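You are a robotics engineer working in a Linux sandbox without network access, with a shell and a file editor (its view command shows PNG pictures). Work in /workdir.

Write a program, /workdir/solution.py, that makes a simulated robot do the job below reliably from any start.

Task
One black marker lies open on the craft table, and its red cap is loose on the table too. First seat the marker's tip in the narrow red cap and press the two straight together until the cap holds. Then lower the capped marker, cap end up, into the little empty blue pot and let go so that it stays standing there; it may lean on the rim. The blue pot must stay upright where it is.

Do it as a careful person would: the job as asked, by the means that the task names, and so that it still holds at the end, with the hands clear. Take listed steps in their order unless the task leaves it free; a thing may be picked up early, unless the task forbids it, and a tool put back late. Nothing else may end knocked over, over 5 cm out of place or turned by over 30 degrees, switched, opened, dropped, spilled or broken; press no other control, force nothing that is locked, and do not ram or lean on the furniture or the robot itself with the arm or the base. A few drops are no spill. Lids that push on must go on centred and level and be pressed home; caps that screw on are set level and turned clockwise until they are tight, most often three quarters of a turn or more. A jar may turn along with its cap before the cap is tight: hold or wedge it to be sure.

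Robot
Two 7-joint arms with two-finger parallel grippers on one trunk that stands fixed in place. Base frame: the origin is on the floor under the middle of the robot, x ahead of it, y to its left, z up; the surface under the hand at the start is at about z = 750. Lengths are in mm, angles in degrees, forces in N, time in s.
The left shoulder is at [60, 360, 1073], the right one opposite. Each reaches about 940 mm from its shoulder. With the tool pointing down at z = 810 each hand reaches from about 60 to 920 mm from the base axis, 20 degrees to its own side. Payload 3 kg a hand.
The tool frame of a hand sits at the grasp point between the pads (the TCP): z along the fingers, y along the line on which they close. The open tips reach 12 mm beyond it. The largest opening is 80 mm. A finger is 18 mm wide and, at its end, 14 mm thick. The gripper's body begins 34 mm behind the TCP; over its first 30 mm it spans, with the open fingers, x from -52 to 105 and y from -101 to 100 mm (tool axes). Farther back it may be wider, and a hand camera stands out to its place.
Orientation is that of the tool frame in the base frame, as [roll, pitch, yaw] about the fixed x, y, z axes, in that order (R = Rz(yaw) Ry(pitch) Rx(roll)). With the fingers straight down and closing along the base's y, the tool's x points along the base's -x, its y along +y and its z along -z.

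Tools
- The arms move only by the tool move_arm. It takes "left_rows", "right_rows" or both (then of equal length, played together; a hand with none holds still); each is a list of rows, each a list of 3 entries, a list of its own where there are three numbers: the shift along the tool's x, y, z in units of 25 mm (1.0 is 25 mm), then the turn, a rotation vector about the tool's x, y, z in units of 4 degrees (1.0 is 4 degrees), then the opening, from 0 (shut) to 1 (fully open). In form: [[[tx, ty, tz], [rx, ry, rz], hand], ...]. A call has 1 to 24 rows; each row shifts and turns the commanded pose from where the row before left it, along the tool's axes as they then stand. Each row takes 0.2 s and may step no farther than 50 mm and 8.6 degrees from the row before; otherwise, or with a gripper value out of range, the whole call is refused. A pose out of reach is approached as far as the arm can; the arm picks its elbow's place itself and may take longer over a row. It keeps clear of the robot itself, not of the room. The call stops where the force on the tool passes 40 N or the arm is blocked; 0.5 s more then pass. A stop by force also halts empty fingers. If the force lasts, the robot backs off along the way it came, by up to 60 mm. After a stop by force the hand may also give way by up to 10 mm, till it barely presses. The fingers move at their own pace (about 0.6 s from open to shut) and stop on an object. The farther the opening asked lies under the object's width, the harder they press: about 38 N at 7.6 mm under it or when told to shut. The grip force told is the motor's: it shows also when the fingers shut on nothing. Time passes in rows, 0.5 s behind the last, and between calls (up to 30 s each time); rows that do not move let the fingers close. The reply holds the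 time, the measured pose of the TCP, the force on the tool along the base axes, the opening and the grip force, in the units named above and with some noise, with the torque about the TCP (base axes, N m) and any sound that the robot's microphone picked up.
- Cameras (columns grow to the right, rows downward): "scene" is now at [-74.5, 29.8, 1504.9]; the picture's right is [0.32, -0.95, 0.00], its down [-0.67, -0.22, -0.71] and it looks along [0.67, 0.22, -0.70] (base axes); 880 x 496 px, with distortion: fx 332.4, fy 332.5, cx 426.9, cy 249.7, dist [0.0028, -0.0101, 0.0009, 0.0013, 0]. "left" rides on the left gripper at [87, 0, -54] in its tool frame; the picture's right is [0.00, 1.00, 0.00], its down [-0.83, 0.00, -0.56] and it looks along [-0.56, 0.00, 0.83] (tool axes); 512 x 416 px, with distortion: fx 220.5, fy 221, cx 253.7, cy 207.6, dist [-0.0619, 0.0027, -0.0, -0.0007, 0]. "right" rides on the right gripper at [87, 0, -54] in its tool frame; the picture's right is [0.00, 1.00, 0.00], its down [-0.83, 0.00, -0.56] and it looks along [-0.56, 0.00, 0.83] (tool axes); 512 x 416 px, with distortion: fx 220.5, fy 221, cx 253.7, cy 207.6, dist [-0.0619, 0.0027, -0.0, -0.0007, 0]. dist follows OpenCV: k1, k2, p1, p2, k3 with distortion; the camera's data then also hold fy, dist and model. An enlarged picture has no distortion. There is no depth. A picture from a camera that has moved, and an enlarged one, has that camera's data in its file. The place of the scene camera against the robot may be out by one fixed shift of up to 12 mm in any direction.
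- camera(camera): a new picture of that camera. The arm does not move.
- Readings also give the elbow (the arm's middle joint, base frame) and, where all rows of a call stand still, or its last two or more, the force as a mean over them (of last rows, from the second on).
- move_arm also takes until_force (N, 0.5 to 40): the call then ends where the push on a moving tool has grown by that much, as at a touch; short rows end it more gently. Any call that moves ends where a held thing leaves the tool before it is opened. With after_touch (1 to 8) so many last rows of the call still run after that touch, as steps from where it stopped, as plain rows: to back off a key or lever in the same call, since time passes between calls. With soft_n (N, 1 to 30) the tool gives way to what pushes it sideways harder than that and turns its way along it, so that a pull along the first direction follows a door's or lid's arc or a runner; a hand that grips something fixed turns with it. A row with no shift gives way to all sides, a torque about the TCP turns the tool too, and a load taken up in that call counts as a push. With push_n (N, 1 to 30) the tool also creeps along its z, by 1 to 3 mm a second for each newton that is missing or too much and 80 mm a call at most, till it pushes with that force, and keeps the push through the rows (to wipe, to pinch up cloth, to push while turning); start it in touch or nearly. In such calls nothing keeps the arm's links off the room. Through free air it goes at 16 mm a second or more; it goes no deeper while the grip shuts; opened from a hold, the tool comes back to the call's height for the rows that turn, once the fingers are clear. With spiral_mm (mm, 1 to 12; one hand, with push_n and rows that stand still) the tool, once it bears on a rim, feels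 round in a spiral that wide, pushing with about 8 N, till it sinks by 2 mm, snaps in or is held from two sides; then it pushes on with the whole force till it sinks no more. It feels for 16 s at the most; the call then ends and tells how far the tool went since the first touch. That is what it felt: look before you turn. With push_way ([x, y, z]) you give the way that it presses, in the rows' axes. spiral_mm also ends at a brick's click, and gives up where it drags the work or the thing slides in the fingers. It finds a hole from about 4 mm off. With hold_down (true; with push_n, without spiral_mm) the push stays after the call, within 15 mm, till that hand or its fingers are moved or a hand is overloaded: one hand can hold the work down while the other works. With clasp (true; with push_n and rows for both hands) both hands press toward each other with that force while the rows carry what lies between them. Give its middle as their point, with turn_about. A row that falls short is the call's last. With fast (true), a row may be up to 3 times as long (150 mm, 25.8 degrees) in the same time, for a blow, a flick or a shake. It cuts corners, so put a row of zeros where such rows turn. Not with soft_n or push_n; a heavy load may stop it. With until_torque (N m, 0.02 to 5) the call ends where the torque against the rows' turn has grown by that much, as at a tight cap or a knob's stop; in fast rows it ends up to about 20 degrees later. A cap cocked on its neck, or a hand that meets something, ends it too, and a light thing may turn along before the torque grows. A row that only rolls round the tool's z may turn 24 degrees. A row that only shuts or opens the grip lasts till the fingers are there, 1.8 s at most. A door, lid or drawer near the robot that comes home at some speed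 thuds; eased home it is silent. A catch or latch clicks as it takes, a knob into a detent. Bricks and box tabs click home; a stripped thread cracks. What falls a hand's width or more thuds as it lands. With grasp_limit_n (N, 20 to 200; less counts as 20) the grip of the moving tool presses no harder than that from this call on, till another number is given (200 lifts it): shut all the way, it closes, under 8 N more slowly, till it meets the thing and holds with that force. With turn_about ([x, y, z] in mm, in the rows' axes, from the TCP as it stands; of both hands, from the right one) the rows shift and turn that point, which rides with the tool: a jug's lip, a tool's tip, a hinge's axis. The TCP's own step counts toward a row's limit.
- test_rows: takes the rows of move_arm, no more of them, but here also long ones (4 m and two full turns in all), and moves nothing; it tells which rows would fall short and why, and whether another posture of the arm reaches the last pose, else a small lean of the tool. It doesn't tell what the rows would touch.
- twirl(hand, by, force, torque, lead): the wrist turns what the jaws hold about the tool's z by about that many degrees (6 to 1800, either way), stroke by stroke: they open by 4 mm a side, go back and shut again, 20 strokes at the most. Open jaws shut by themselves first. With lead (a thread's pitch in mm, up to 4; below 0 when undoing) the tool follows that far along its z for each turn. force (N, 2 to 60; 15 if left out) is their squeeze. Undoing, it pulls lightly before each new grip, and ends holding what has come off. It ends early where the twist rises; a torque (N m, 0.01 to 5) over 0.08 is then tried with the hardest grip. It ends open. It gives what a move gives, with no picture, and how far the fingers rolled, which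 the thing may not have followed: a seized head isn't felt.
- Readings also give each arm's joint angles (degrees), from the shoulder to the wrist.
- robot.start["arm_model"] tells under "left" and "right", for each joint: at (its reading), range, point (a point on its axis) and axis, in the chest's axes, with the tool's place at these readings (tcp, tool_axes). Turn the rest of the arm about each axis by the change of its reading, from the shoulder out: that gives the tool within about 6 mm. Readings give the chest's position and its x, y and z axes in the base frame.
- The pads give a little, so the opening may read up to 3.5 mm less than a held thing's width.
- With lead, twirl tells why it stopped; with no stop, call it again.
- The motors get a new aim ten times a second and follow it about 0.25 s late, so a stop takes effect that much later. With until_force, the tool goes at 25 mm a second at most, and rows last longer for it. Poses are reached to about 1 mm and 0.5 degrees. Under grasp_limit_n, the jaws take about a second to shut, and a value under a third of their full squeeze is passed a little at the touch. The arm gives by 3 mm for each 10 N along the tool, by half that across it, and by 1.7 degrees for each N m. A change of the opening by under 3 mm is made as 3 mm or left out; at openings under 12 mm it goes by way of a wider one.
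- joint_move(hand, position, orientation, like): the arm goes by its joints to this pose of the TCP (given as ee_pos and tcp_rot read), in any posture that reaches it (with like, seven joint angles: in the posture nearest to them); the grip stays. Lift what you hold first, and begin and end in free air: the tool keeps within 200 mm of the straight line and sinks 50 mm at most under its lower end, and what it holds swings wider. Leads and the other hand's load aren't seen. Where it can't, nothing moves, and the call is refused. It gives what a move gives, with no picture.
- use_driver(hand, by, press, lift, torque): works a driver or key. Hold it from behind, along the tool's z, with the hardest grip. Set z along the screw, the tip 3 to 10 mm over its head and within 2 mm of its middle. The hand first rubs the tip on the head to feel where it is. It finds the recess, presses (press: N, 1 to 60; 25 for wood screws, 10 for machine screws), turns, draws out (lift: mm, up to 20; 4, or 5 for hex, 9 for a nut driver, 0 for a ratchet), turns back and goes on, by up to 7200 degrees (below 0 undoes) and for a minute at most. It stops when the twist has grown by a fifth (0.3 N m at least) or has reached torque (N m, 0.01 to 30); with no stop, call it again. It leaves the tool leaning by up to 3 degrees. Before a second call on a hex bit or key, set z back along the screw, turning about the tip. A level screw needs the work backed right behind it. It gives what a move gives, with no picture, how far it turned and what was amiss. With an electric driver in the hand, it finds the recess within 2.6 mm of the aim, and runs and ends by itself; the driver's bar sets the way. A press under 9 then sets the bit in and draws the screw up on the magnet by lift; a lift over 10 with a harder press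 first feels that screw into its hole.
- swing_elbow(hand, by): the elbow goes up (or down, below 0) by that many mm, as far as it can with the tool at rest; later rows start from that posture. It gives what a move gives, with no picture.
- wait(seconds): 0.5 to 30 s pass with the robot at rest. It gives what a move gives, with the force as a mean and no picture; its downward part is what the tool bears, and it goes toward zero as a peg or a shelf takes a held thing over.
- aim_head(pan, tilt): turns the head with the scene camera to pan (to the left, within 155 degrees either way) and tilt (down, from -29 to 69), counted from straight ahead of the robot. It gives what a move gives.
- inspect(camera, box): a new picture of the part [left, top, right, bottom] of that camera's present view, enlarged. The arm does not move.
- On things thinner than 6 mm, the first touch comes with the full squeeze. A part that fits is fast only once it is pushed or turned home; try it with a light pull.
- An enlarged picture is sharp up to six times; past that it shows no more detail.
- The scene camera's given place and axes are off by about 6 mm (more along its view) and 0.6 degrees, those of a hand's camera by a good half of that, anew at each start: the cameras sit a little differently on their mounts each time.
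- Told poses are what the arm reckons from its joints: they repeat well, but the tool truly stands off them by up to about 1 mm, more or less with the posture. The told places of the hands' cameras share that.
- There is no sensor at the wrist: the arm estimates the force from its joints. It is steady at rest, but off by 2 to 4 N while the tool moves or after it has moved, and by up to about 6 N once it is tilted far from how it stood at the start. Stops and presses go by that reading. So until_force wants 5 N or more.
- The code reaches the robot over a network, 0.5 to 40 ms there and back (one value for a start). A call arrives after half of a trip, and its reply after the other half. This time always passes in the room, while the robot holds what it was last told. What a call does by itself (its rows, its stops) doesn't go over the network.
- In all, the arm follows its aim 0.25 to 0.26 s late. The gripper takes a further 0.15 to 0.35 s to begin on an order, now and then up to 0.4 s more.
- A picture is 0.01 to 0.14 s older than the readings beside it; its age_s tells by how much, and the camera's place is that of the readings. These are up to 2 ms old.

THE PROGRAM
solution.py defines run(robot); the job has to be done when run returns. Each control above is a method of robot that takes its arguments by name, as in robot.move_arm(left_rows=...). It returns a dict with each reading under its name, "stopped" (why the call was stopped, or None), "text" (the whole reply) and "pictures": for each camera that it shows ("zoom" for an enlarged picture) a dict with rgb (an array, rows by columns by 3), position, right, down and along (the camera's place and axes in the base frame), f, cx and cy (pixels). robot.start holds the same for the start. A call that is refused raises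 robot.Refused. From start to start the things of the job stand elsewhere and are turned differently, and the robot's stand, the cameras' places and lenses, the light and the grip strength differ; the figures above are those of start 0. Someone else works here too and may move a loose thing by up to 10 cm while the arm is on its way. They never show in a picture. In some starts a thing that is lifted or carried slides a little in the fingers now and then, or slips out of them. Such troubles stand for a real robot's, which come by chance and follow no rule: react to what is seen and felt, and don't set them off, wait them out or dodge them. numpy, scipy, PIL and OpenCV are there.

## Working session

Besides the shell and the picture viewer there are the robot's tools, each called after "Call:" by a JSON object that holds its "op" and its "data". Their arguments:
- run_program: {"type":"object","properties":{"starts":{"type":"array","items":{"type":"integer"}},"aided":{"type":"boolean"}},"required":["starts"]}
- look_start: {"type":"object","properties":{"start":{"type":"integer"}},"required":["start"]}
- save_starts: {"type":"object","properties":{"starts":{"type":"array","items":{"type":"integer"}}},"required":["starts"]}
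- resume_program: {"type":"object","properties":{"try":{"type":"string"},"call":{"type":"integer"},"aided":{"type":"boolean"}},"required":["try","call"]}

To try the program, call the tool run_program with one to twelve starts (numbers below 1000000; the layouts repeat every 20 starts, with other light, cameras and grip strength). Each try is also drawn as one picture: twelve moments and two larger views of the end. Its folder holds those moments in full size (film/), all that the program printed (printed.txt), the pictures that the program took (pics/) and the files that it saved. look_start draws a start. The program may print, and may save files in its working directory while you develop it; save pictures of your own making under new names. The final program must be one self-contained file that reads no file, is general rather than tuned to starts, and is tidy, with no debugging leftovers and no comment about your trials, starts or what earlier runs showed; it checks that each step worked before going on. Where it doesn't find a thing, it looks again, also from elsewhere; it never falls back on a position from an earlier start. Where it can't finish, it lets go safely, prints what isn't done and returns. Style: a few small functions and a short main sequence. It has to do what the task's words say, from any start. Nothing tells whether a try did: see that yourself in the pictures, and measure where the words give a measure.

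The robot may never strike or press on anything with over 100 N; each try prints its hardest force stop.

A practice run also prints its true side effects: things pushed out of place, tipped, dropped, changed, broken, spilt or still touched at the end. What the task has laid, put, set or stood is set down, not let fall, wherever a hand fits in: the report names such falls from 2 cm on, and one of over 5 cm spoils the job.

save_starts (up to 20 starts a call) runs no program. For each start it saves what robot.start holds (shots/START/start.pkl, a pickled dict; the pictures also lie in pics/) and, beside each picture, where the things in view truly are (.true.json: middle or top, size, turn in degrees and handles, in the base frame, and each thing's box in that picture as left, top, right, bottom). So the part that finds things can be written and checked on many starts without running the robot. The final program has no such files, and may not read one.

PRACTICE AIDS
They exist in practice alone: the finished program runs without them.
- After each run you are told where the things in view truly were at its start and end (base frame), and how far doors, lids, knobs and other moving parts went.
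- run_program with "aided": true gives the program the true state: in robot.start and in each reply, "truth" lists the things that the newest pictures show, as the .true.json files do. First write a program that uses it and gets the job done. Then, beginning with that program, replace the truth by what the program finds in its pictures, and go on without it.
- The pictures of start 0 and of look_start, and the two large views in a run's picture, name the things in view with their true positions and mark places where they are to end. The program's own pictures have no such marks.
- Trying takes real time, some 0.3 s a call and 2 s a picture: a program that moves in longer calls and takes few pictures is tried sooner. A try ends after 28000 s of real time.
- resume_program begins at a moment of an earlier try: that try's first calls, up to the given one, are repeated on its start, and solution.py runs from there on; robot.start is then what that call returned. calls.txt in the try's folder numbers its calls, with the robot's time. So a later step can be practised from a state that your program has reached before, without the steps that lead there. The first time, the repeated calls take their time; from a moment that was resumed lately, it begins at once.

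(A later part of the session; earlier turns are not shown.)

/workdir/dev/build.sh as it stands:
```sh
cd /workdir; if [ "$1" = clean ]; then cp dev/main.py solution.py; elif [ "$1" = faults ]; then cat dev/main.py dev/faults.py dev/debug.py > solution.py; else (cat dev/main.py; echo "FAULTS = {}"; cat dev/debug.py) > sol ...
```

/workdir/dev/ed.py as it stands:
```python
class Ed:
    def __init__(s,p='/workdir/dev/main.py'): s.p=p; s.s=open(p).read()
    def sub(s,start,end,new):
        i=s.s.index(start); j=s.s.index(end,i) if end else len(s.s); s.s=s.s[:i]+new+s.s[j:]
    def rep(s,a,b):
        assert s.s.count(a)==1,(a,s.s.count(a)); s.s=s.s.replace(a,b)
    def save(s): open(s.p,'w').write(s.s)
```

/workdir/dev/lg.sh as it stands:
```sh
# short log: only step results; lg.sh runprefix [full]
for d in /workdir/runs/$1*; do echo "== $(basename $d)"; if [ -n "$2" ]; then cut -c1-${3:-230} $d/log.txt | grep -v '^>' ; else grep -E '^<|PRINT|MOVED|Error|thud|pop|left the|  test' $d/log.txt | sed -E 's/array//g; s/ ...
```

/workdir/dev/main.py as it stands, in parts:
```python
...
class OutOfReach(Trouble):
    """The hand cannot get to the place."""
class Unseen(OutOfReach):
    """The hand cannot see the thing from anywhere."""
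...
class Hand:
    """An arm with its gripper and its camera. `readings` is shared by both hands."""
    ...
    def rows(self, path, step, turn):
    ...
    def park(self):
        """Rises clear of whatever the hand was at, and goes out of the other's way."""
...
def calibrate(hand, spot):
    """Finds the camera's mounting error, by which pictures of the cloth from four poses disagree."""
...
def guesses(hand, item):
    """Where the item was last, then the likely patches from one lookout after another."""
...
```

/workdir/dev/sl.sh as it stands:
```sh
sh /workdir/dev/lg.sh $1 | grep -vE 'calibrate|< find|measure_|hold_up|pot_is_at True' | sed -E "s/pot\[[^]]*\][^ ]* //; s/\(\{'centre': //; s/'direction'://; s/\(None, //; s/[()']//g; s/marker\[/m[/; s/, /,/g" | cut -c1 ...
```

Call:
{"op": "run_program", "data": {"starts": [3,9,16,5,7,6], "aided": true}}

```text
start 3: the program ran to its end; ended at 150 s after 109 calls; force stops 0; side effects: none; picture: runs/023_start3/film.png
truly, at the start (base frame, mm): red marker middle [520.0, 107.0, 756.0], turned -180.0 degrees; painted mini pot middle [722.0, -227.0, 770.0], turned 35.0 degrees; red marker cap middle [518.0, 200.0, 770.0], turned 180.0 degrees; statice sprig middle [741.0, 199.0, 793.0], turned 180.0 degrees; small cotton boll middle [737.0, 209.0, 788.0], turned 180.0 degrees; bunny tail middle [754.0, 223.0, 799.0], turned -180.0 degrees; seed head middle [756.0, 196.0, 794.0], turned 180.0 degrees; cotton boll middle [748.0, 238.0, 791.0], turned -180.0 degrees; straw flower middle [770.0, 204.0, 799.0], turned -180.0 degrees; grey marker cap middle [793.0, 264.0, 845.0], turned -116.0 degrees; lemon yellow marker cap middle [780.0, 293.0, 838.0], turned -175.0 degrees; berry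 sprig middle [777.0, 215.0, 795.0], turned 180.0 degrees; mint marker cap middle [806.0, 248.0, 842.0], turned -126.0 degrees; paper blossom middle [775.0, 241.0, 793.0], turned 180.0 degrees; dried flower pot middle [762.0, 212.0, 770.0], turned 180.0 degrees; white marker cap middle [787.0, 319.0, 839.0], turned 165.0 degrees
truly, at the end (base frame, mm): red marker middle [724.0, -208.0, 802.0], turned 87.0 degrees; painted mini pot middle [723.0, -229.0, 770.0], turned 36.0 degrees; red marker cap middle [724.0, -184.0, 843.0], turned -93.0 degrees; clay-filled pot middle [778.0, 468.0, 770.0], turned 30.0 degrees; clay-filled pot middle [800.0, 542.0, 770.0], turned 180.0 degrees; white marker cap middle [787.0, 319.0, 839.0], turned 165.0 degrees; lemon yellow marker cap middle [780.0, 293.0, 838.0], turned -175.0 degrees; pale pink marker cap middle [811.0, 336.0, 840.0], turned 7.0 degrees; label sheet middle [912.0, 114.0, 758.0], turned 179.0 degrees; cotton boll middle [748.0, 238.0, 791.0], turned -180.0 degrees; statice sprig middle [741.0, 199.0, 793.0], turned 180.0 degrees; straw flower middle [770.0, 204.0, 799.0], turned -180.0 degrees; petrol marker cap middle [833.0, 345.0, 839.0], turned 38.0 degrees; glitter tube middle [830.0, 397.0, 758.0], turned -167.0 degrees; steel dish middle [829.0, 398.0, 756.0], turned -180.0 degrees; clay-filled pot middle [853.0, 482.0, 770.0], turned -40.0 degrees
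Trouble: a thing has slipped out of the fingers.
The capped marker stands in the blue pot.

start 9: the program ran to its end; ended at 308 s after 262 calls; force stops 12, the hardest at 40 N; side effects: none; picture: runs/023_start9/film.png
truly, at the start (base frame, mm): red marker middle [520.0, 57.0, 756.0], turned 180.0 degrees; painted mini pot middle [491.0, -238.0, 770.0], turned -160.0 degrees; lemon yellow marker cap middle [780.0, 243.0, 838.0], turned -175.0 degrees; red marker cap middle [518.0, 150.0, 770.0], turned 180.0 degrees; grey marker cap middle [793.0, 214.0, 845.0], turned -116.0 degrees; white marker cap middle [788.0, 269.0, 839.0], turned 165.0 degrees; royal blue marker cap middle [816.0, 236.0, 858.0], turned 3.0 degrees; lilac marker cap middle [820.0, 223.0, 858.0], turned 160.0 degrees; mint marker cap middle [806.0, 198.0, 842.0], turned -126.0 degrees; ivory marker cap middle [828.0, 246.0, 857.0], turned 30.0 degrees; bunny tail middle [754.0, 173.0, 799.0], turned 180.0 degrees; statice sprig middle [741.0, 149.0, 793.0], turned 180.0 degrees; pale pink marker cap middle [812.0, 286.0, 840.0], turned 7.0 degrees; cotton boll middle [748.0, 187.0, 791.0], turned 180.0 degrees; small cotton boll middle [737.0, 159.0, 788.0], turned 180.0 degrees; straw flower middle [770.0, 154.0, 799.0], turned 180.0 degrees
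truly, at the end (base frame, mm): red marker middle [521.0, -169.0, 757.0], turned -157.0 degrees; painted mini pot middle [491.0, -238.0, 770.0], turned -160.0 degrees; red marker cap middle [540.0, -211.0, 758.0], turned 23.0 degrees; statice sprig middle [741.0, 149.0, 793.0], turned 180.0 degrees; seed head middle [756.0, 146.0, 794.0], turned 180.0 degrees; small cotton boll middle [737.0, 159.0, 788.0], turned 180.0 degrees; straw flower middle [770.0, 154.0, 799.0], turned 180.0 degrees; bunny tail middle [754.0, 173.0, 799.0], turned 180.0 degrees; dried flower pot middle [762.0, 162.0, 770.0], turned 180.0 degrees; berry sprig middle [777.0, 165.0, 795.0], turned 180.0 degrees; cotton boll middle [748.0, 187.0, 791.0], turned 180.0 degrees; paper blossom middle [775.0, 191.0, 793.0], turned 180.0 degrees; mint marker cap middle [806.0, 198.0, 842.0], turned -126.0 degrees
Trouble: a thing has slipped out of the fingers.
Trouble: the left hand was stopped: stopped in row 10 (right hand): the force on the tool passed its limit at 40 N (the readings are from after the stop) (hand on the other arm); the commanded pose is now the measured one.
Trouble: the left hand was stopped: stopped in row 10 (left hand): the force on the tool passed its limit at 40 N (the readings are from after the stop); the commanded pose is now the measured one.
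Trouble: the left hand was stopped: stopped in row 10 (left hand): the force on the tool passed its limit at 40 N (the readings are from after the stop); the commanded pose is now the measured one.
Trouble: the left hand was stopped: stopped in row 10 (left hand): the force on the tool passed its limit at 40 N (the readings are from after the stop) (hand on the other arm); the commanded pose is now the measured one.
Trouble: the left hand was stopped: stopped in row 10 (left hand): the force on the tool passed its limit at 40 N (the readings are from after the stop); the commanded pose is now the measured one.
Trouble: the left hand was stopped: stopped in row 5 (right hand): the force on the tool passed its limit at 40 N (the readings are from after the stop) (hand on the other arm); the commanded pose is now the measured one.
Trouble: the left hand was stopped: stopped in row 3 (right hand): the force on the tool passed its limit at 40 N (the readings are from after the stop); the commanded pose is now the measured one.
Trouble: the left hand was stopped: stopped in row 3 (right hand): the force on the tool passed its limit at 40 N (the readings are from after the stop); the commanded pose is now the measured one.
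Trouble: the left hand was stopped: stopped in row 5 (right hand): the force on the tool passed its limit at 40 N (the readings are from after the stop) (hand on the other arm); the commanded pose is now the measured one.
Trouble: the left hand was stopped: stopped in row 3 (right hand): the force on the tool passed its limit at 40 N (the readings are from after the stop); the commanded pose is now the measured one.
Trouble: the left hand was stopped: stopped in row 5 (right hand): the force on the tool passed its limit at 40 N (the readings are from after the stop) (hand on the other arm); the commanded pose is now the measured one.
Not done: the marker is not in the pot.

start 16: the program ran to its end; ended at 281 s after 191 calls; force stops 0; side effects: none; picture: runs/023_start16/film.png
truly, at the start (base frame, mm): red marker middle [520.0, 7.0, 756.0], turned -180.0 degrees; painted mini pot middle [655.0, -370.0, 770.0], turned 59.0 degrees; red marker cap middle [518.0, 100.0, 770.0], turned 180.0 degrees; statice sprig middle [741.0, 99.0, 793.0], turned 180.0 degrees; small cotton boll middle [737.0, 109.0, 788.0], turned 180.0 degrees; bunny tail middle [754.0, 123.0, 799.0], turned -180.0 degrees; grey marker cap middle [793.0, 164.0, 845.0], turned -116.0 degrees; lemon yellow marker cap middle [780.0, 193.0, 838.0], turned -175.0 degrees; seed head middle [756.0, 96.0, 794.0], turned 180.0 degrees; straw flower middle [770.0, 104.0, 799.0], turned -180.0 degrees; cotton boll middle [748.0, 138.0, 791.0], turned -180.0 degrees; mint marker cap middle [806.0, 148.0, 842.0], turned -126.0 degrees; royal blue marker cap middle [815.0, 186.0, 858.0], turned 3.0 degrees; lilac marker cap middle [819.0, 174.0, 858.0], turned 160.0 degrees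; white marker cap middle [787.0, 219.0, 839.0], turned 165.0 degrees; berry sprig middle [777.0, 115.0, 795.0], turned 180.0 degrees
truly, at the end (base frame, mm): red marker middle [655.0, -350.0, 802.0], turned -105.0 degrees; painted mini pot middle [656.0, -372.0, 770.0], turned 58.0 degrees; red marker cap middle [654.0, -323.0, 840.0], turned 82.0 degrees; clay-filled pot middle [800.0, 442.0, 770.0], turned 180.0 degrees; clay-filled pot middle [778.0, 368.0, 770.0], turned 30.0 degrees; foam brush middle [807.0, 528.0, 763.0], turned -163.0 degrees; foam brush middle [826.0, 503.0, 765.0], turned -179.0 degrees; foam brush middle [829.0, 515.0, 756.0], turned 161.0 degrees; glitter tube middle [844.0, 613.0, 758.0], turned -57.0 degrees; sequin sachet middle [828.0, 637.0, 760.0], turned 177.0 degrees; steel dish middle [842.0, 621.0, 756.0], turned 180.0 degrees; clay-filled pot middle [853.0, 382.0, 770.0], turned -40.0 degrees; clay-filled pot middle [875.0, 457.0, 771.0], turned -110.0 degrees; white marker cap middle [787.0, 219.0, 839.0], turned 165.0 degrees
Trouble: a thing has slipped out of the fingers.
Trouble: a thing has slipped out of the fingers.
The capped marker stands in the blue pot.

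start 5: the program ran to its end; ended at 220 s after 146 calls; force stops 0; side effects: none; picture: runs/023_start5/film.png
truly, at the start (base frame, mm): red marker middle [470.0, 107.0, 756.0], turned -180.0 degrees; painted mini pot middle [656.0, -245.0, 770.0], turned -80.0 degrees; grey marker cap middle [743.0, 264.0, 845.0], turned -116.0 degrees; lemon yellow marker cap middle [730.0, 293.0, 838.0], turned -175.0 degrees; royal blue marker cap middle [765.0, 286.0, 858.0], turned 3.0 degrees; lilac marker cap middle [769.0, 274.0, 858.0], turned 160.0 degrees; white marker cap middle [737.0, 319.0, 839.0], turned 165.0 degrees; mint marker cap middle [756.0, 248.0, 842.0], turned -126.0 degrees; ivory marker cap middle [778.0, 297.0, 857.0], turned 30.0 degrees; bunny tail middle [704.0, 223.0, 799.0], turned -180.0 degrees; statice sprig middle [691.0, 199.0, 793.0], turned 180.0 degrees; straw flower middle [720.0, 204.0, 799.0], turned -180.0 degrees; pale pink marker cap middle [761.0, 336.0, 840.0], turned 7.0 degrees; cotton boll middle [698.0, 238.0, 791.0], turned -180.0 degrees; small cotton boll middle [687.0, 209.0, 788.0], turned 180.0 degrees; salmon marker cap middle [791.0, 261.0, 848.0], turned -87.0 degrees
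truly, at the end (base frame, mm): red marker middle [655.0, -224.0, 802.0], turned 92.0 degrees; painted mini pot middle [656.0, -245.0, 770.0], turned -80.0 degrees; red marker cap middle [655.0, -200.0, 843.0], turned -91.0 degrees; clay-filled pot middle [728.0, 468.0, 770.0], turned 30.0 degrees; clay-filled pot middle [750.0, 542.0, 770.0], turned 180.0 degrees; white marker cap middle [737.0, 319.0, 839.0], turned 165.0 degrees; sponge middle [625.0, 790.0, 766.0]; lemon yellow marker cap middle [730.0, 293.0, 838.0], turned -175.0 degrees; pale pink marker cap middle [761.0, 336.0, 840.0], turned 7.0 degrees; clay-filled pot middle [803.0, 482.0, 770.0], turned -40.0 degrees; petrol marker cap middle [783.0, 345.0, 839.0], turned 38.0 degrees; glitter tube middle [780.0, 397.0, 758.0], turned -167.0 degrees; steel dish middle [779.0, 398.0, 756.0], turned -180.0 degrees; foam brush middle [757.0, 628.0, 763.0], turned -163.0 degrees; cotton boll middle [698.0, 238.0, 791.0], turned -180.0 degrees; foam brush middle [776.0, 603.0, 765.0], turned -179.0 degrees
Trouble: simulated.
The capped marker stands in the blue pot.

start 7: the program ran to its end; ended at 211 s after 143 calls; force stops 0; side effects: none; picture: runs/023_start7/film.png
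truly, at the start (base frame, mm): red marker middle [420.0, 7.0, 756.0], turned -180.0 degrees; painted mini pot middle [494.0, -414.0, 770.0], turned -167.0 degrees; red marker cap middle [418.0, 100.0, 770.0], turned 180.0 degrees; statice sprig middle [641.0, 99.0, 793.0], turned 180.0 degrees; small cotton boll middle [637.0, 109.0, 788.0], turned 180.0 degrees; seed head middle [656.0, 96.0, 794.0], turned 180.0 degrees; bunny tail middle [654.0, 123.0, 799.0], turned -180.0 degrees; straw flower middle [670.0, 104.0, 799.0], turned -180.0 degrees; grey marker cap middle [693.0, 164.0, 845.0], turned -116.0 degrees; cotton boll middle [648.0, 138.0, 791.0], turned -180.0 degrees; mint marker cap middle [706.0, 148.0, 842.0], turned -126.0 degrees; lemon yellow marker cap middle [680.0, 193.0, 838.0], turned -175.0 degrees; berry sprig middle [677.0, 115.0, 795.0], turned 180.0 degrees; lilac marker cap middle [719.0, 174.0, 858.0], turned 160.0 degrees; royal blue marker cap middle [715.0, 186.0, 858.0], turned 3.0 degrees; paper blossom middle [675.0, 141.0, 793.0], turned 180.0 degrees
truly, at the end (base frame, mm): red marker middle [499.0, -394.0, 802.0], turned 11.0 degrees; painted mini pot middle [495.0, -415.0, 770.0], turned -165.0 degrees; red marker cap middle [501.0, -369.0, 842.0], turned -173.0 degrees; sponge middle [575.0, 690.0, 766.0]; clay-filled pot middle [700.0, 442.0, 770.0], turned 180.0 degrees; clay-filled pot middle [678.0, 368.0, 770.0], turned 30.0 degrees; foam brush middle [707.0, 528.0, 763.0], turned -163.0 degrees; foam brush middle [726.0, 503.0, 765.0], turned -179.0 degrees; foam brush middle [729.0, 515.0, 756.0], turned 161.0 degrees; glitter tube middle [744.0, 613.0, 758.0], turned -57.0 degrees; steel dish middle [742.0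, 621.0, 756.0], turned 180.0 degrees; sequin sachet middle [728.0, 637.0, 760.0], turned 177.0 degrees; white paint jar lid middle [580.0, 820.0, 797.0], turned -90.0 degrees; clay-filled pot middle [753.0, 382.0, 770.0], turned -40.0 degrees; clay-filled pot middle [775.0, 457.0, 771.0], turned -110.0 degrees; white paint jar middle [580.0, 820.0, 775.0], turned -90.0 degrees
Trouble: simulated.
The capped marker stands in the blue pot.

start 6: the program ran to its end; ended at 282 s after 187 calls; force stops 0; side effects: marker red/cap on the floor; picture: runs/023_start6/film.png
truly, at the start (base frame, mm): red marker middle [520.0, 57.0, 756.0], turned 180.0 degrees; painted mini pot middle [680.0, -288.0, 770.0], turned 120.0 degrees; red marker cap middle [518.0, 150.0, 770.0], turned 180.0 degrees; lemon yellow marker cap middle [780.0, 243.0, 838.0], turned -175.0 degrees; small cotton boll middle [737.0, 159.0, 788.0], turned 180.0 degrees; statice sprig middle [741.0, 149.0, 793.0], turned 180.0 degrees; grey marker cap middle [793.0, 214.0, 845.0], turned -116.0 degrees; bunny tail middle [754.0, 173.0, 799.0], turned 180.0 degrees; white marker cap middle [788.0, 269.0, 839.0], turned 165.0 degrees; cotton boll middle [748.0, 187.0, 791.0], turned 180.0 degrees; seed head middle [756.0, 146.0, 794.0], turned 180.0 degrees; royal blue marker cap middle [816.0, 236.0, 858.0], turned 3.0 degrees; straw flower middle [770.0, 154.0, 799.0], turned 180.0 degrees; mint marker cap middle [806.0, 198.0, 842.0], turned -126.0 degrees; lilac marker cap middle [820.0, 223.0, 858.0], turned 160.0 degrees; paper blossom middle [775.0, 191.0, 793.0], turned 180.0 degrees
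truly, at the end (base frame, mm): red marker middle [478.0, 40.0, 756.0], turned -155.0 degrees; painted mini pot middle [680.0, -288.0, 770.0], turned 120.0 degrees; sponge middle [675.0, 740.0, 766.0]; clay-filled pot middle [779.0, 417.0, 770.0], turned 30.0 degrees; clay-filled pot middle [800.0, 492.0, 770.0], turned 180.0 degrees; white marker cap middle [788.0, 269.0, 839.0], turned 165.0 degrees
Trouble: a thing has slipped out of the fingers.
Trouble: the cap is nowhere to be seen.
Trouble: the cap is nowhere to be seen.
Not done: the marker is not in the pot and its cap is not on.
```

```bash
cd /workdir && grep -n -B22 -A12 -m1 "passed its limit" runs/023_start9/log.txt | cut -c1-220; grep "passed its limit" runs/023_start9/log.txt | grep "#" | cut -c1-150
```

```text
129-  #78 t107.2 r n4 uf [494.6, -233.8, 967.8] [-179.7, 0.4, -90.0] F [0.8, -0.1, 0.0] w 44.5 0.0 g 21.7 q [  7  -8   9 144   2  43 -75]  
130-  #79 t110.4 r n13 uf [479.3, -329.9, 899.7] [-179.6, -0.1, -179.8] F [-0.2, 1.5, 1.0] w 44.5 0.0 g 21.2 q [ -4  -3   8 152   0  31   4]  
131-  #80 t111.3 l n2 uf [450.2, 509.9, 900.2] [179.9, -0.2, -180.0] F [-1.2, -0.5, -0.1] w 44.5 0.0 g 0.1 q [-28  -4   7 153   1  31 -21]  
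132-< withdraw (None, 'marker[521, -169, 757]y-157t89 pot[491, -238, 770]y-160t0 cap[540, -211, 758]y23t89')
133-> upright_marker
134-  #82 t113.0 r n6 uf [581.6, -236.0, 965.2] [-180.0, -0.1, 179.7] F [-0.4, 0.1, 0.4] w 44.5 0.0 g 21.2 q [  1   6  12 128  -2  46  15]  
135-  pic #83 [23] right
136-  #85 t114.1 r n2 uf [607.1, -221.9, 965.4] [-180.0, 0.0, -179.8] F [0.0, 0.7, -0.8] w 44.5 0.0 g 20.9 q [  2  10  12 122  -3  48  16]  
137-  pic #86 [24] right
138-< upright_marker (None, 'marker[521, -169, 757]y-157t89 pot[491, -238, 770]y-160t0 cap[540, -211, 758]y23t89')
139-> shows_in_pot
140-  #87 t115.7 r n5 uf [491.8, -282.0, 970.1] [179.7, 0.1, 179.7] F [0.7, 0.1, -0.6] w 44.5 0.0 g 21.0 q [  0 -10  10 146   3  44   8]  
141-  pic #88 [25] right
142-  #89 t117.1 r n4 uf [492.3, -191.9, 969.8] [-180.0, -0.1, -179.9] F [0.0, -0.4, 0.2] w 44.5 0.0 g 21.0 q [  4  -6  17 142   3  44  19]  
143-  pic #90 [26] right
144-< shows_in_pot (np.False_, 'marker[521, -169, 757]y-157t89 pot[491, -238, 770]y-160t0 cap[540, -211, 758]y23t89')
145-  #91 t118.4 r n4 uf [492.2, -192.2, 1019.7] [179.9, -0.1, -179.9] F [0.0, 0.2, -0.4] w 44.5 0.0 g 21.1 q [  5 -11  16 139   4  52  18]  
146-  #92 t120.4 r n7 uf [480.8, -330.2, 900.9] [179.9, -0.1, -179.9] F [0.4, 0.5, 0.1] w 44.5 0.0 g 21.3 q [ -3  -3   7 152   1  31   3]  
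147-> find
148-  #93 t123.5 l n13 uf [430.3, 119.7, 1000.6] [-179.8, 0.0, -179.9] F [-1.7, 0.6, 0.1] w 44.5 0.0 g 0.0 q [ -6 -16  38 144  13  50  23]  
149-  pic #94 [27] left
150-> study_marker
151:  #96 t126.1 l n10 uf [511.7, -136.4, 908.6] [-179.6, -0.4, -179.8] F [-2.1, 0.8, -0.9] w 44.5 10.0 g 0.0 q [ 16  38  38  97 -27  54  64]  stopped in row 10 (right hand): the force on the tool passed its limit at 4
152-PRINT Trouble: the left hand was stopped: stopped in row 10 (right hand): the force on the tool passed its limit at 40 N (the readings are from after the stop) (hand on the other arm); the commanded pose is now the m
153-> withdraw
154-  #97 t127.0 r n2 uf [479.6, -331.8, 899.6] [179.8, -0.2, 179.7] F [1.4, -5.7, 0.6] w 44.5 0.0 g 0.1 q [ -3  -3   7 152   1  31   3]  
155-  #98 t128.3 l n4 uf [510.2, -136.5, 958.9] [-179.8, -0.3, -179.8] F [-0.2, -0.3, -1.5] w 44.5 0.0 g 0.1 q [ 15  34  39  96 -24  59  62]  
156-  #99 t132.8 l n20 uf [449.6, 509.5, 901.0] [179.9, 0.1, -180.0] F [0.1, 0.6, 0.3] w 44.5 0.0 g 0.1 q [-33  -4  12 153   2  31 -22]  
157-  #100 PRINT joint_move right [480.4, -329.8, 999.7] [ -2. -16.   6. 148.   2.  48.   2.] None
158-  #101 PRINT joint_move left [450.2, 510.3, 1000.0] [ -5. -18. -16. 148.  -6.  48. -16.] None
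159-< withdraw (None, 'marker[521, -169, 757]y-157t89 pot[491, -238, 770]y-160t0 cap[540, -211, 758]y23t89')
160-> upright_marker
161-  #103 t137.4 r n6 uf [580.8, -234.8, 964.9] [-179.9, 0.0, -180.0] F [0.8, -1.0, 0.5] w 44.5 0.0 g 0.0 q [  2   6  12 128  -2  46  15]  
162-  pic #104 [28] right
163-  #106 t138.4 r n2 uf [606.7, -220.9, 964.1] [-179.9, 0.0, -180.0] F [0.4, 0.3, 0.2] w 44.5 0.0 g 0.1 q [  3  10  12 122  -3  48  16]  
  #96 t126.1 l n10 uf [511.7, -136.4, 908.6] [-179.6, -0.4, -179.8] F [-2.1, 0.8, -0.9] w 44.5 10.0 g 0.0 q [ 16  38  38  97 -27  54  64]  stopped in 
  #117 t150.4 l n10 uf [504.6, -129.4, 911.2] [179.8, -0.8, 179.9] F [-0.9, 0.1, 0.3] w 44.5 0.0 g 0.1 q [ 29  32  21 100 -13  51  56]  stopped in row
  #138 t174.2 l n10 uf [509.7, -133.7, 908.8] [179.8, -0.1, -179.9] F [-1.5, 4.5, 1.5] w 44.5 0.0 g 0.0 q [ 30  33  20  99 -14  51  56]  stopped in ro
  #159 t198.0 l n10 uf [506.2, -130.1, 912.0] [179.9, -0.4, -180.0] F [-0.1, 3.4, -0.3] w 44.5 0.0 g 0.0 q [ 30  32  20 100 -14  51  56]  stopped in r
  #180 t221.9 l n10 uf [511.3, -135.2, 906.5] [179.7, -0.3, -179.7] F [-1.1, -0.2, 0.0] w 44.5 0.0 g 0.1 q [ 30  34  20  98 -14  52  56]  stopped in r
  #206 t248.8 l n24 uf [526.8, -158.5, 900.6] [179.3, -1.4, 164.4] F [0.0, -0.5, -0.2] w 33.5 0.0 g 0.1 q [ 30  40  22  89 -17  56  42]  stopped in ro
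  #208 t250.7 l n4 uf [532.1, -155.0, 915.1] [178.2, -1.9, 166.5] F [-0.4, -0.3, -0.7] w 33.5 0.0 g 0.1 q [ 31  39  21  87 -16  60  43]  stopped in ro
  #210 t252.6 l n4 uf [532.7, -153.9, 926.9] [178.1, -2.1, 167.0] F [-0.5, 0.5, -1.0] w 33.5 0.0 g 0.1 q [ 31  38  21  86 -16  61  43]  stopped in row
  #234 t278.1 l n24 uf [532.2, -160.4, 900.9] [179.2, -2.0, 160.0] F [-0.3, 0.1, 0.2] w 33.5 0.0 g 0.1 q [ 33  40  19  86 -14  58  36]  stopped in row
  #236 t280.2 l n4 uf [538.3, -153.4, 921.1] [179.1, -2.7, 161.5] F [-0.7, 0.5, -0.2] w 33.5 0.0 g 0.0 q [ 32  39  19  86 -13  60  36]  stopped in row
  #260 t305.9 l n24 uf [531.7, -159.3, 900.4] [179.2, -1.9, 161.7] F [-1.1, -0.9, -0.6] w 33.5 0.0 g 0.0 q [ 33  40  19  87 -14  57  37]  stopped in r
  #262 t307.8 l n4 uf [535.0, -155.6, 912.4] [178.5, -2.5, 163.4] F [0.2, 0.9, -0.1] w 33.5 0.0 g 0.0 q [ 33  40  18  86 -13  60  38]  stopped in row 
```

```bash
cd /workdir && cat > /tmp/e.py <<'E'
import sys; sys.path.insert(0,'/workdir/dev')
from ed import Ed
e=Ed()
e.rep('''    def __init__(self, robot, readings, side, home, easy_heading, lookouts):
        self.robot, self.readings, self.side = robot, readings, side
        self.home, self.easy_heading, self.lookouts = np.array(home), easy_heading, lookouts
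''','''    def __init__(self, robot, readings, side, easy_heading, lookouts):
        self.robot, self.readings, self.side = robot, readings, side
        self.home, self.easy_heading, self.lookouts = np.array(HOMES[side]), easy_heading, lookouts
''')
e.rep('''UP = np.array([0.0, 0.0, 1.0])
''','''HOMES = {"left": (450, 540, 0), "right": (480, -420, 0)}
SPANS = {"left": (-150, 900), "right": (-900, 270)}     # the y that keeps a hand clear of the other's home
UP = np.array([0.0, 0.0, 1.0])
''')
e.rep('''        for goal, goal_attitude in path:
            shift, swing''','''        for goal, goal_attitude in path:
            if not SPANS[self.side][0] < goal[1] < SPANS[self.side][1]:
                raise OutOfReach("the way leads too near to the other hand")
            shift, swing''')
e.rep('''        for path in paths:
            if "short" not in self.robot.test_rows(**{self.side + "_rows": self.rows(path, 120, 30)})["text"]:
                return path
''','''        for path in paths:
            with suppress(OutOfReach):
                if "short" not in self.robot.test_rows(**{self.side + "_rows": self.rows(path, 120, 30)})["text"]:
                    return path
''')
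e.sub('''def find(hand, item):''','''# ---------------------------------------------------------------- things in the hands''','''def home_in(hand, item, centre):
    """Looks closely, again and again, till the item shows where it is looked for."""
    for _ in range(3):
        item.place, sighting = None, item.study(hand, centre)
        if sighting is None:
            return None
        item.place = sighting.centre
        if np.linalg.norm((sighting.centre - centre)[:2]) < 8:
            return sighting
        centre = sighting.centre
    return None


def find(hand, item):
    for centre in guesses(hand, item):
        with suppress(OutOfReach):
            if sighting := home_in(hand, item, centre):
                return sighting
    raise Unseen(f"the {item.name} is nowhere to be seen")


''')
e.rep('''    hand.mount_error = least_squares(misfit, rough, loss="cauchy", f_scale=0.5).x
''','''    hand.mount_error = least_squares(misfit, rough, loss="cauchy", f_scale=0.5).x
''')
e.sub('''    left = Hand(robot, readings, "left"''','''    job = SimpleNamespace(''','''    left = Hand(robot, readings, "left", 115, ((430, 120, 1000), (520, 250, 1000), (520, -50, 1000), (330, 50, 1050)))
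    right = Hand(robot, readings, "right", 235,
                 ((500, -240, 1050), (460, 60, 1000), (620, -300, 1000), (560, 0, 1050), (350, -350, 1000)))
''')
e.rep('''    calibrate(left, (450, 430))
''','''    calibrate(left, (450, 430))
    left.park()
''')
e.save()
E
python3 /tmp/e.py; python3 --version; cat > dev/faults.py <<'E'
FAULTS = {
 9: [("<measure_hanging", 1, "right", "drop")],
 16: [("<measure_hanging", 1, "right", "toss")],
 8: [("<measure_hanging", 1, "right", "toss")],
 17: [("<measure_hanging", 1, "right", "toss")],
 3: [("<pick", 2, "right", ("tilt", 200, 60, 30))],
 5: [("<pick", 1, "left", ("at", (480, -140, 860)))],
}
E
sh dev/build.sh faults
```

```text
Python 3.13.15
```

Call:
{"op": "run_program", "data": {"starts": [9,16,8,17,3,5], "aided": true}}

```text
start 9: the program ran to its end; ended at 155 s after 115 calls; force stops 0; side effects: none; picture: runs/024_start9/film.png
truly, at the start (base frame, mm): red marker middle [520.0, 57.0, 756.0], turned 180.0 degrees; painted mini pot middle [491.0, -238.0, 770.0], turned -160.0 degrees; lemon yellow marker cap middle [780.0, 243.0, 838.0], turned -175.0 degrees; red marker cap middle [518.0, 150.0, 770.0], turned 180.0 degrees; grey marker cap middle [793.0, 214.0, 845.0], turned -116.0 degrees; white marker cap middle [788.0, 269.0, 839.0], turned 165.0 degrees; royal blue marker cap middle [816.0, 236.0, 858.0], turned 3.0 degrees; lilac marker cap middle [820.0, 223.0, 858.0], turned 160.0 degrees; mint marker cap middle [806.0, 198.0, 842.0], turned -126.0 degrees; ivory marker cap middle [828.0, 246.0, 857.0], turned 30.0 degrees; bunny tail middle [754.0, 173.0, 799.0], turned 180.0 degrees; statice sprig middle [741.0, 149.0, 793.0], turned 180.0 degrees; pale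 pink marker cap middle [812.0, 286.0, 840.0], turned 7.0 degrees; cotton boll middle [748.0, 187.0, 791.0], turned 180.0 degrees; small cotton boll middle [737.0, 159.0, 788.0], turned 180.0 degrees; straw flower middle [770.0, 154.0, 799.0], turned 180.0 degrees
truly, at the end (base frame, mm): red marker middle [492.0, -217.0, 802.0], turned 94.0 degrees; painted mini pot middle [491.0, -238.0, 770.0], turned -160.0 degrees; red marker cap middle [491.0, -193.0, 843.0], turned -89.0 degrees; clay-filled pot middle [779.0, 417.0, 770.0], turned 30.0 degrees; clay-filled pot middle [800.0, 492.0, 770.0], turned 180.0 degrees; foam brush middle [807.0, 578.0, 763.0], turned -164.0 degrees; foam brush middle [827.0, 553.0, 765.0], turned -179.0 degrees; foam brush middle [829.0, 565.0, 756.0], turned 161.0 degrees; glitter tube middle [844.0, 663.0, 758.0], turned -57.0 degrees; clay-filled pot middle [853.0, 432.0, 770.0], turned -40.0 degrees; white marker cap middle [788.0, 269.0, 839.0], turned 165.0 degrees; steel dish middle [842.0, 670.0, 756.0], turned 180.0 degrees; sequin sachet middle [828.0, 687.0, 760.0], turned 177.0 degrees; pale pink marker cap middle [812.0, 286.0, 840.0], turned 7.0 degrees; clay-filled pot middle [875.0, 507.0, 771.0], turned -110.0 degrees; lemon yellow marker cap middle [780.0, 243.0, 838.0], turned -175.0 degrees
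Trouble: a thing has slipped out of the fingers.
The capped marker stands in the blue pot.

start 16: the program ran to its end; ended at 362 s after 272 calls; force stops 0; side effects: none; picture: runs/024_start16/film.png
truly, at the start (base frame, mm): red marker middle [520.0, 7.0, 756.0], turned -180.0 degrees; painted mini pot middle [655.0, -370.0, 770.0], turned 59.0 degrees; red marker cap middle [518.0, 100.0, 770.0], turned 180.0 degrees; statice sprig middle [741.0, 99.0, 793.0], turned 180.0 degrees; small cotton boll middle [737.0, 109.0, 788.0], turned 180.0 degrees; bunny tail middle [754.0, 123.0, 799.0], turned -180.0 degrees; grey marker cap middle [793.0, 164.0, 845.0], turned -116.0 degrees; lemon yellow marker cap middle [780.0, 193.0, 838.0], turned -175.0 degrees; seed head middle [756.0, 96.0, 794.0], turned 180.0 degrees; straw flower middle [770.0, 104.0, 799.0], turned -180.0 degrees; cotton boll middle [748.0, 138.0, 791.0], turned -180.0 degrees; mint marker cap middle [806.0, 148.0, 842.0], turned -126.0 degrees; royal blue marker cap middle [815.0, 186.0, 858.0], turned 3.0 degrees; lilac marker cap middle [819.0, 174.0, 858.0], turned 160.0 degrees; white marker cap middle [787.0, 219.0, 839.0], turned 165.0 degrees; berry sprig middle [777.0, 115.0, 795.0], turned 180.0 degrees
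truly, at the end (base frame, mm): red marker middle [475.0, -17.0, 757.0], turned 145.0 degrees; painted mini pot middle [655.0, -370.0, 770.0], turned 59.0 degrees; sponge middle [675.0, 690.0, 766.0]; white paint jar lid middle [680.0, 820.0, 797.0], turned -90.0 degrees; clay-filled pot middle [800.0, 442.0, 770.0], turned 180.0 degrees; white paint jar middle [680.0, 820.0, 775.0], turned -90.0 degrees; clay-filled pot middle [778.0, 368.0, 770.0], turned 30.0 degrees; red marker cap middle [449.0, -56.0, 756.0], turned -35.0 degrees; foam brush middle [807.0, 528.0, 763.0], turned -163.0 degrees
Trouble: a thing has slipped out of the fingers.
Trouble: a thing has slipped out of the fingers.
Trouble: the marker is nowhere to be seen.
Trouble: the marker is nowhere to be seen.
Not done: the marker is not in the pot.

start 8: the program ran to its end; ended at 205 s after 144 calls; force stops 0; side effects: none; picture: runs/024_start8/film.png
truly, at the start (base frame, mm): red marker middle [420.0, 57.0, 756.0], turned 180.0 degrees; painted mini pot middle [489.0, -145.0, 770.0], turned -120.0 degrees; lemon yellow marker cap middle [680.0, 243.0, 838.0], turned -175.0 degrees; grey marker cap middle [693.0, 214.0, 845.0], turned -116.0 degrees; statice sprig middle [641.0, 149.0, 793.0], turned 180.0 degrees; bunny tail middle [654.0, 173.0, 799.0], turned 180.0 degrees; red marker cap middle [418.0, 150.0, 770.0], turned 180.0 degrees; white marker cap middle [688.0, 269.0, 839.0], turned 165.0 degrees; royal blue marker cap middle [716.0, 236.0, 858.0], turned 3.0 degrees; mint marker cap middle [706.0, 198.0, 842.0], turned -126.0 degrees; small cotton boll middle [637.0, 159.0, 788.0], turned 180.0 degrees; lilac marker cap middle [720.0, 224.0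, 858.0], turned 160.0 degrees; cotton boll middle [648.0, 187.0, 791.0], turned 180.0 degrees; straw flower middle [670.0, 154.0, 799.0], turned 180.0 degrees; seed head middle [656.0, 146.0, 794.0], turned 180.0 degrees; ivory marker cap middle [728.0, 246.0, 857.0], turned 30.0 degrees
truly, at the end (base frame, mm): red marker middle [490.0, -127.0, 802.0], turned -132.0 degrees; painted mini pot middle [490.0, -149.0, 770.0], turned -119.0 degrees; red marker cap middle [491.0, -100.0, 840.0], turned 50.0 degrees; sponge middle [575.0, 740.0, 766.0]; clay-filled pot middle [700.0, 492.0, 770.0], turned 180.0 degrees; clay-filled pot middle [679.0, 417.0, 770.0], turned 30.0 degrees; foam brush middle [707.0, 578.0, 763.0], turned -164.0 degrees; foam brush middle [727.0, 553.0, 765.0], turned -179.0 degrees; foam brush middle [729.0, 565.0, 756.0], turned 161.0 degrees; statice sprig middle [641.0, 149.0, 793.0], turned 180.0 degrees; seed head middle [656.0, 146.0, 794.0], turned 180.0 degrees; small cotton boll middle [637.0, 159.0, 788.0], turned 180.0 degrees; clay-filled pot middle [753.0, 432.0, 770.0], turned -40.0 degrees; straw flower middle [670.0, 154.0, 799.0], turned 180.0 degrees; clay-filled pot middle [775.0, 507.0, 771.0], turned -110.0 degrees; steel dish middle [742.0, 670.0, 756.0], turned 180.0 degrees
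Trouble: a thing has slipped out of the fingers.
The capped marker stands in the blue pot.

start 17: the program ran to its end; ended at 264 s after 177 calls; force stops 0; side effects: none; picture: runs/024_start17/film.png
truly, at the start (base frame, mm): red marker middle [470.0, 57.0, 756.0], turned -180.0 degrees; painted mini pot middle [506.0, -378.0, 770.0], turned 73.0 degrees; grey marker cap middle [743.0, 214.0, 845.0], turned -116.0 degrees; mint marker cap middle [756.0, 198.0, 842.0], turned -126.0 degrees; lilac marker cap middle [769.0, 224.0, 858.0], turned 160.0 degrees; royal blue marker cap middle [765.0, 236.0, 858.0], turned 3.0 degrees; lemon yellow marker cap middle [730.0, 243.0, 838.0], turned -175.0 degrees; straw flower middle [720.0, 154.0, 799.0], turned -180.0 degrees; salmon marker cap middle [791.0, 211.0, 848.0], turned -87.0 degrees; ivory marker cap middle [778.0, 247.0, 857.0], turned 30.0 degrees; bunny tail middle [704.0, 173.0, 799.0], turned -180.0 degrees; statice sprig middle [691.0, 149.0, 793.0], turned 180.0 degrees; violet marker cap middle [791.0, 228.0, 849.0], turned -38.0 degrees; seed head middle [706.0, 146.0, 794.0], turned 180.0 degrees; golden yellow marker cap middle [808.0, 196.0, 847.0], turned -67.0 degrees; berry sprig middle [727.0, 165.0, 795.0], turned 180.0 degrees
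truly, at the end (base frame, mm): red marker middle [507.0, -357.0, 802.0], turned -117.0 degrees; painted mini pot middle [506.0, -378.0, 770.0], turned 73.0 degrees; red marker cap middle [507.0, -330.0, 841.0], turned 62.0 degrees; clay-filled pot middle [750.0, 492.0, 770.0], turned 180.0 degrees; clay-filled pot middle [728.0, 418.0, 770.0], turned 30.0 degrees; foam brush middle [757.0, 578.0, 763.0], turned -163.0 degrees; foam brush middle [776.0, 553.0, 765.0], turned -179.0 degrees; foam brush middle [779.0, 565.0, 756.0], turned 161.0 degrees; clay-filled pot middle [803.0, 432.0, 770.0], turned -40.0 degrees; steel dish middle [792.0, 671.0, 756.0], turned 180.0 degrees; clay-filled pot middle [825.0, 507.0, 771.0], turned -110.0 degrees; white marker cap middle [737.0, 269.0, 839.0], turned 165.0 degrees; pale pink marker cap middle [761.0, 286.0, 840.0], turned 7.0 degrees; glitter tube middle [780.0, 347.0, 758.0], turned -167.0 degrees; steel dish middle [779.0, 348.0, 756.0], turned -180.0 degrees; lemon yellow marker cap middle [730.0, 243.0, 838.0], turned -175.0 degrees
Trouble: a thing has slipped out of the fingers.
The capped marker stands in the blue pot.

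start 3: the program ran to its end; ended at 239 s after 153 calls; force stops 0; side effects: none; picture: runs/024_start3/film.png
truly, at the start (base frame, mm): red marker middle [520.0, 107.0, 756.0], turned -180.0 degrees; painted mini pot middle [722.0, -227.0, 770.0], turned 35.0 degrees; red marker cap middle [518.0, 200.0, 770.0], turned 180.0 degrees; statice sprig middle [741.0, 199.0, 793.0], turned 180.0 degrees; small cotton boll middle [737.0, 209.0, 788.0], turned 180.0 degrees; bunny tail middle [754.0, 223.0, 799.0], turned -180.0 degrees; seed head middle [756.0, 196.0, 794.0], turned 180.0 degrees; cotton boll middle [748.0, 238.0, 791.0], turned -180.0 degrees; straw flower middle [770.0, 204.0, 799.0], turned -180.0 degrees; grey marker cap middle [793.0, 264.0, 845.0], turned -116.0 degrees; lemon yellow marker cap middle [780.0, 293.0, 838.0], turned -175.0 degrees; berry sprig middle [777.0, 215.0, 795.0], turned 180.0 degrees; mint marker cap middle [806.0, 248.0, 842.0], turned -126.0 degrees; paper blossom middle [775.0, 241.0, 793.0], turned 180.0 degrees; dried flower pot middle [762.0, 212.0, 770.0], turned 180.0 degrees; white marker cap middle [787.0, 319.0, 839.0], turned 165.0 degrees
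truly, at the end (base frame, mm): red marker middle [723.0, -208.0, 802.0], turned 63.0 degrees; painted mini pot middle [723.0, -229.0, 770.0], turned 35.0 degrees; red marker cap middle [722.0, -183.0, 842.0], turned -93.0 degrees; clay-filled pot middle [778.0, 468.0, 770.0], turned 30.0 degrees; clay-filled pot middle [800.0, 542.0, 770.0], turned 180.0 degrees; white marker cap middle [787.0, 319.0, 839.0], turned 165.0 degrees; label sheet middle [912.0, 114.0, 758.0], turned 179.0 degrees; lemon yellow marker cap middle [780.0, 293.0, 838.0], turned -175.0 degrees; foam brush middle [807.0, 628.0, 763.0], turned -163.0 degrees; statice sprig middle [741.0, 199.0, 793.0], turned 180.0 degrees; pale pink marker cap middle [811.0, 336.0, 840.0], turned 7.0 degrees; straw flower middle [770.0, 204.0, 799.0], turned -180.0 degrees; foam brush middle [826.0, 603.0, 765.0], turned -179.0 degrees; flat-back gem middle [739.0, 183.0, 752.0], turned -180.0 degrees; clay-filled pot middle [853.0, 482.0, 770.0], turned -40.0 degrees; small cotton boll middle [737.0, 209.0, 788.0], turned 180.0 degrees
Trouble: the cap is nowhere to be seen.
The capped marker stands in the blue pot.

start 5: the program ran to its end; ended at 162 s after 112 calls; force stops 0; side effects: none; picture: runs/024_start5/film.png
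truly, at the start (base frame, mm): red marker middle [470.0, 107.0, 756.0], turned -180.0 degrees; painted mini pot middle [656.0, -245.0, 770.0], turned -80.0 degrees; grey marker cap middle [743.0, 264.0, 845.0], turned -116.0 degrees; lemon yellow marker cap middle [730.0, 293.0, 838.0], turned -175.0 degrees; royal blue marker cap middle [765.0, 286.0, 858.0], turned 3.0 degrees; lilac marker cap middle [769.0, 274.0, 858.0], turned 160.0 degrees; white marker cap middle [737.0, 319.0, 839.0], turned 165.0 degrees; mint marker cap middle [756.0, 248.0, 842.0], turned -126.0 degrees; ivory marker cap middle [778.0, 297.0, 857.0], turned 30.0 degrees; bunny tail middle [704.0, 223.0, 799.0], turned -180.0 degrees; statice sprig middle [691.0, 199.0, 793.0], turned 180.0 degrees; straw flower middle [720.0, 204.0, 799.0], turned -180.0 degrees; pale pink marker cap middle [761.0, 336.0, 840.0], turned 7.0 degrees; cotton boll middle [698.0, 238.0, 791.0], turned -180.0 degrees; small cotton boll middle [687.0, 209.0, 788.0], turned 180.0 degrees; salmon marker cap middle [791.0, 261.0, 848.0], turned -87.0 degrees
truly, at the end (base frame, mm): red marker middle [654.0, -224.0, 802.0], turned 101.0 degrees; painted mini pot middle [656.0, -246.0, 770.0], turned -80.0 degrees; red marker cap middle [654.0, -200.0, 843.0], turned -90.0 degrees; clay-filled pot middle [728.0, 468.0, 770.0], turned 30.0 degrees; clay-filled pot middle [750.0, 542.0, 770.0], turned 180.0 degrees; sponge middle [625.0, 790.0, 766.0]; white marker cap middle [737.0, 319.0, 839.0], turned 165.0 degrees; foam brush middle [757.0, 628.0, 763.0], turned -163.0 degrees; pale pink marker cap middle [761.0, 336.0, 840.0], turned 7.0 degrees; lemon yellow marker cap middle [730.0, 293.0, 838.0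], turned -175.0 degrees; foam brush middle [776.0, 603.0, 765.0], turned -179.0 degrees; clay-filled pot middle [803.0, 482.0, 770.0], turned -40.0 degrees; foam brush middle [779.0, 615.0, 756.0], turned 161.0 degrees; glitter tube middle [780.0, 397.0, 758.0], turned -167.0 degrees; steel dish middle [779.0, 398.0, 756.0], turned -180.0 degrees; petrol marker cap middle [783.0, 345.0, 839.0], turned 38.0 degrees
Trouble: a thing has slipped out of the fingers.
The capped marker stands in the blue pot.
```

```bash
cd /workdir && sh dev/sl.sh 024_start16 130 | grep -v "^ test" | tail -32; grep -A2 "^> study_marker" runs/024_start16/log.txt | grep -E "pic|#" | cut -c1-80 | tail -24; echo; sh dev/sl.sh 024_start3 150 | sed -n 7,26p
```

```text
< study_marker [ 653.3,-236.1,756.1], [-0.1,1. ,0. ]},m[651,-234,757]y6t89 cap[644,-188,757]y-174t89
< pick m[652,-233,842]y7t89 cap[644,-187,842]y-173t89
 #147 PRINT joint_move right [479.6,-420.2,999.8] [ -6. -16. -2. 147. -1. 48. -8.] None
< put_down m[475,-17,757]y145t89 cap[449,-56,756]y-35t89
< study_marker m[475,-17,757]y145t89 cap[449,-56,756]y-35t89
< study_marker m[475,-17,757]y145t89 cap[449,-56,756]y-35t89
< study_marker m[475,-17,757]y145t89 cap[449,-56,756]y-35t89
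< study_marker m[475,-17,757]y145t89 cap[449,-56,756]y-35t89
< study_marker m[475,-17,757]y145t89 cap[449,-56,756]y-35t89
< study_marker m[475,-17,757]y145t89 cap[449,-56,756]y-35t89
PRINT Trouble: the marker is nowhere to be seen.
 #188 PRINT joint_move right [479.6,-420.2,1000.4] [ -6. -16. -2. 147. -1. 48. -8.] None
 #189 PRINT joint_move left [450.1,540.0,999.7] [ 8. -18. -33. 146. -13. 49. -15.] None
< withdraw m[475,-17,757]y145t89 cap[449,-56,756]y-35t89
< upright_marker m[475,-17,757]y145t89 cap[449,-56,756]y-35t89
< shows_in_pot False,m[475,-17,757]y145t89 cap[449,-56,756]y-35t89
< study_marker m[475,-17,757]y145t89 cap[449,-56,756]y-35t89
< study_marker m[475,-17,757]y145t89 cap[449,-56,756]y-35t89
< study_marker m[475,-17,757]y145t89 cap[449,-56,756]y-35t89
< study_marker m[475,-17,757]y145t89 cap[449,-56,756]y-35t89
< study_marker m[475,-17,757]y145t89 cap[449,-56,756]y-35t89
< study_marker m[475,-17,757]y145t89 cap[449,-56,756]y-35t89
< study_marker m[475,-17,757]y145t89 cap[449,-56,756]y-35t89
< study_marker m[475,-17,757]y145t89 cap[449,-56,756]y-35t89
< study_marker m[475,-17,757]y145t89 cap[449,-56,756]y-35t89
< study_marker m[475,-17,757]y145t89 cap[449,-56,756]y-35t89
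< study_marker m[475,-17,757]y145t89 cap[449,-56,756]y-35t89
PRINT Trouble: the marker is nowhere to be seen.
 #271 PRINT joint_move right [480.2,-420.3,1000.5] [ -6. -16. -2. 147. -1. 49. -8.] None
 #272 PRINT joint_move left [449.6,539.7,1000.1] [ 8. -18. -33. 146. -12. 49. -15.] None
< withdraw m[475,-17,757]y145t89 cap[449,-56,756]y-35t89
PRINT Not done: the marker is not in the pot.
  #181 t257.3 l n10 uf [481.6, -5.8, 900.1] [-179.8, 0.1, -179.9] F [1.9, 0.9, 0
  pic #182 [49] left
  #200 t282.0 l n6 uf [479.1, -4.7, 900.2] [-179.9, 0.0, 179.7] F [0.2, 1.0, -0.
  pic #201 [54] left
  #205 t287.3 l n10 uf [476.3, -9.7, 898.9] [179.9, -0.1, -179.7] F [1.1, 1.5, -
  pic #206 [56] left
  #210 t290.7 l n5 uf [482.5, -3.6, 899.9] [180.0, 0.0, -179.7] F [0.8, -0.5, 0.
  pic #211 [58] left
  #217 t298.4 l n10 uf [480.3, -7.0, 901.5] [-179.8, -0.1, -179.8] F [-0.1, 1.8,
  pic #218 [61] left
  #224 t306.7 l n10 uf [480.3, -5.8, 900.5] [179.8, 0.0, 180.0] F [0.9, 0.3, 0.6
  pic #225 [64] left
  #233 t319.5 r n9 uf [486.4, -2.5, 900.5] [180.0, 0.0, -179.8] F [-0.8, -1.4, -
  pic #234 [67] right
  #238 t323.0 r n5 uf [481.7, -5.2, 899.6] [179.9, -0.2, -179.8] F [-0.6, -0.3, 
  pic #239 [69] right
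  #245 t330.5 r n6 uf [482.1, -5.3, 900.0] [-179.9, 0.0, -180.0] F [-0.6, -0.9, 
  pic #246 [72] right
  #254 t341.3 r n9 uf [482.9, -4.7, 899.8] [179.9, 0.2, 180.0] F [0.7, -0.6, -0.
  pic #255 [76] right
  #259 t347.1 r n11 uf [485.6, -3.6, 899.6] [-179.9, -0.2, 179.9] F [-0.2, -0.8,
  pic #260 [78] right
  #264 t352.1 r n9 uf [483.4, -6.1, 900.4] [180.0, 0.0, -180.0] F [0.1, -1.0, -1
  pic #265 [80] right

< study_cap [521.2,199.1,790. ], [-0.,-0.,-1.]},m[420,540,890]y-90t89 cap[518,200,770]y180t0
< pick m[420,540,890]y-90t89 cap[518,199,840]y-180t0
 PRINT FAULT <pick right tilt,200,60,30
 #58 PRINT joint_move right [480.3,-420.1,1000.1] [-12. -16. 4. 147. 1. 49. -9.] None
 #64 PRINT joint_move left [450.0,540.2,999.7] [ 4. -17. -29. 146. -11. 49. -16.] None
< put_down m[477,36,756]y-155t90 cap[476,-420,989]y180t0
PRINT Trouble: the cap is nowhere to be seen.
 #84 PRINT joint_move right [479.9,-420.2,999.9] [-12. -16. 4. 147. 1. 49. -9.] None
 #90 PRINT joint_move right [479.7,-420.4,1000.1] [-12. -16. 4. 147. 1. 48. -10.] None
< put_down m[477,36,756]y-155t90 cap[488,147,770]y-125t0
 #91 PRINT joint_move left [449.5,540.3,999.9] [ 5. -17. -30. 146. -11. 49. -17.] None
< withdraw m[477,36,756]y-155t90 cap[488,147,770]y-125t0
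< study_marker [480.5,35.8,756.1], [-0.4,0.9,-0. ]},m[477,36,756]y-155t90 cap[488,147,770]y-125t0
< study_marker [480.4,35.2,756.1], [-0.4,0.9,-0. ]},m[477,36,756]y-155t90 cap[488,147,770]y-125t0
< pick m[479,38,843]y-154t91 cap[488,147,770]y-125t0
< wears_cap False,m[479,38,843]y-154t91 cap[488,147,770]y-125t0
< study_cap [490.4,147.5,790. ], [-0.,-0.,-1.]},m[419,539,892]y-90t91 cap[488,147,770]y-125t0
< pick m[419,539,892]y-90t91 cap[490,145,838]y-125t1
< line_up m[490,2,881]y-21t1 cap[488,2,952]y-179t0
< press_on m[490,4,875]y-21t1 cap[489,4,922]y-179t1
```

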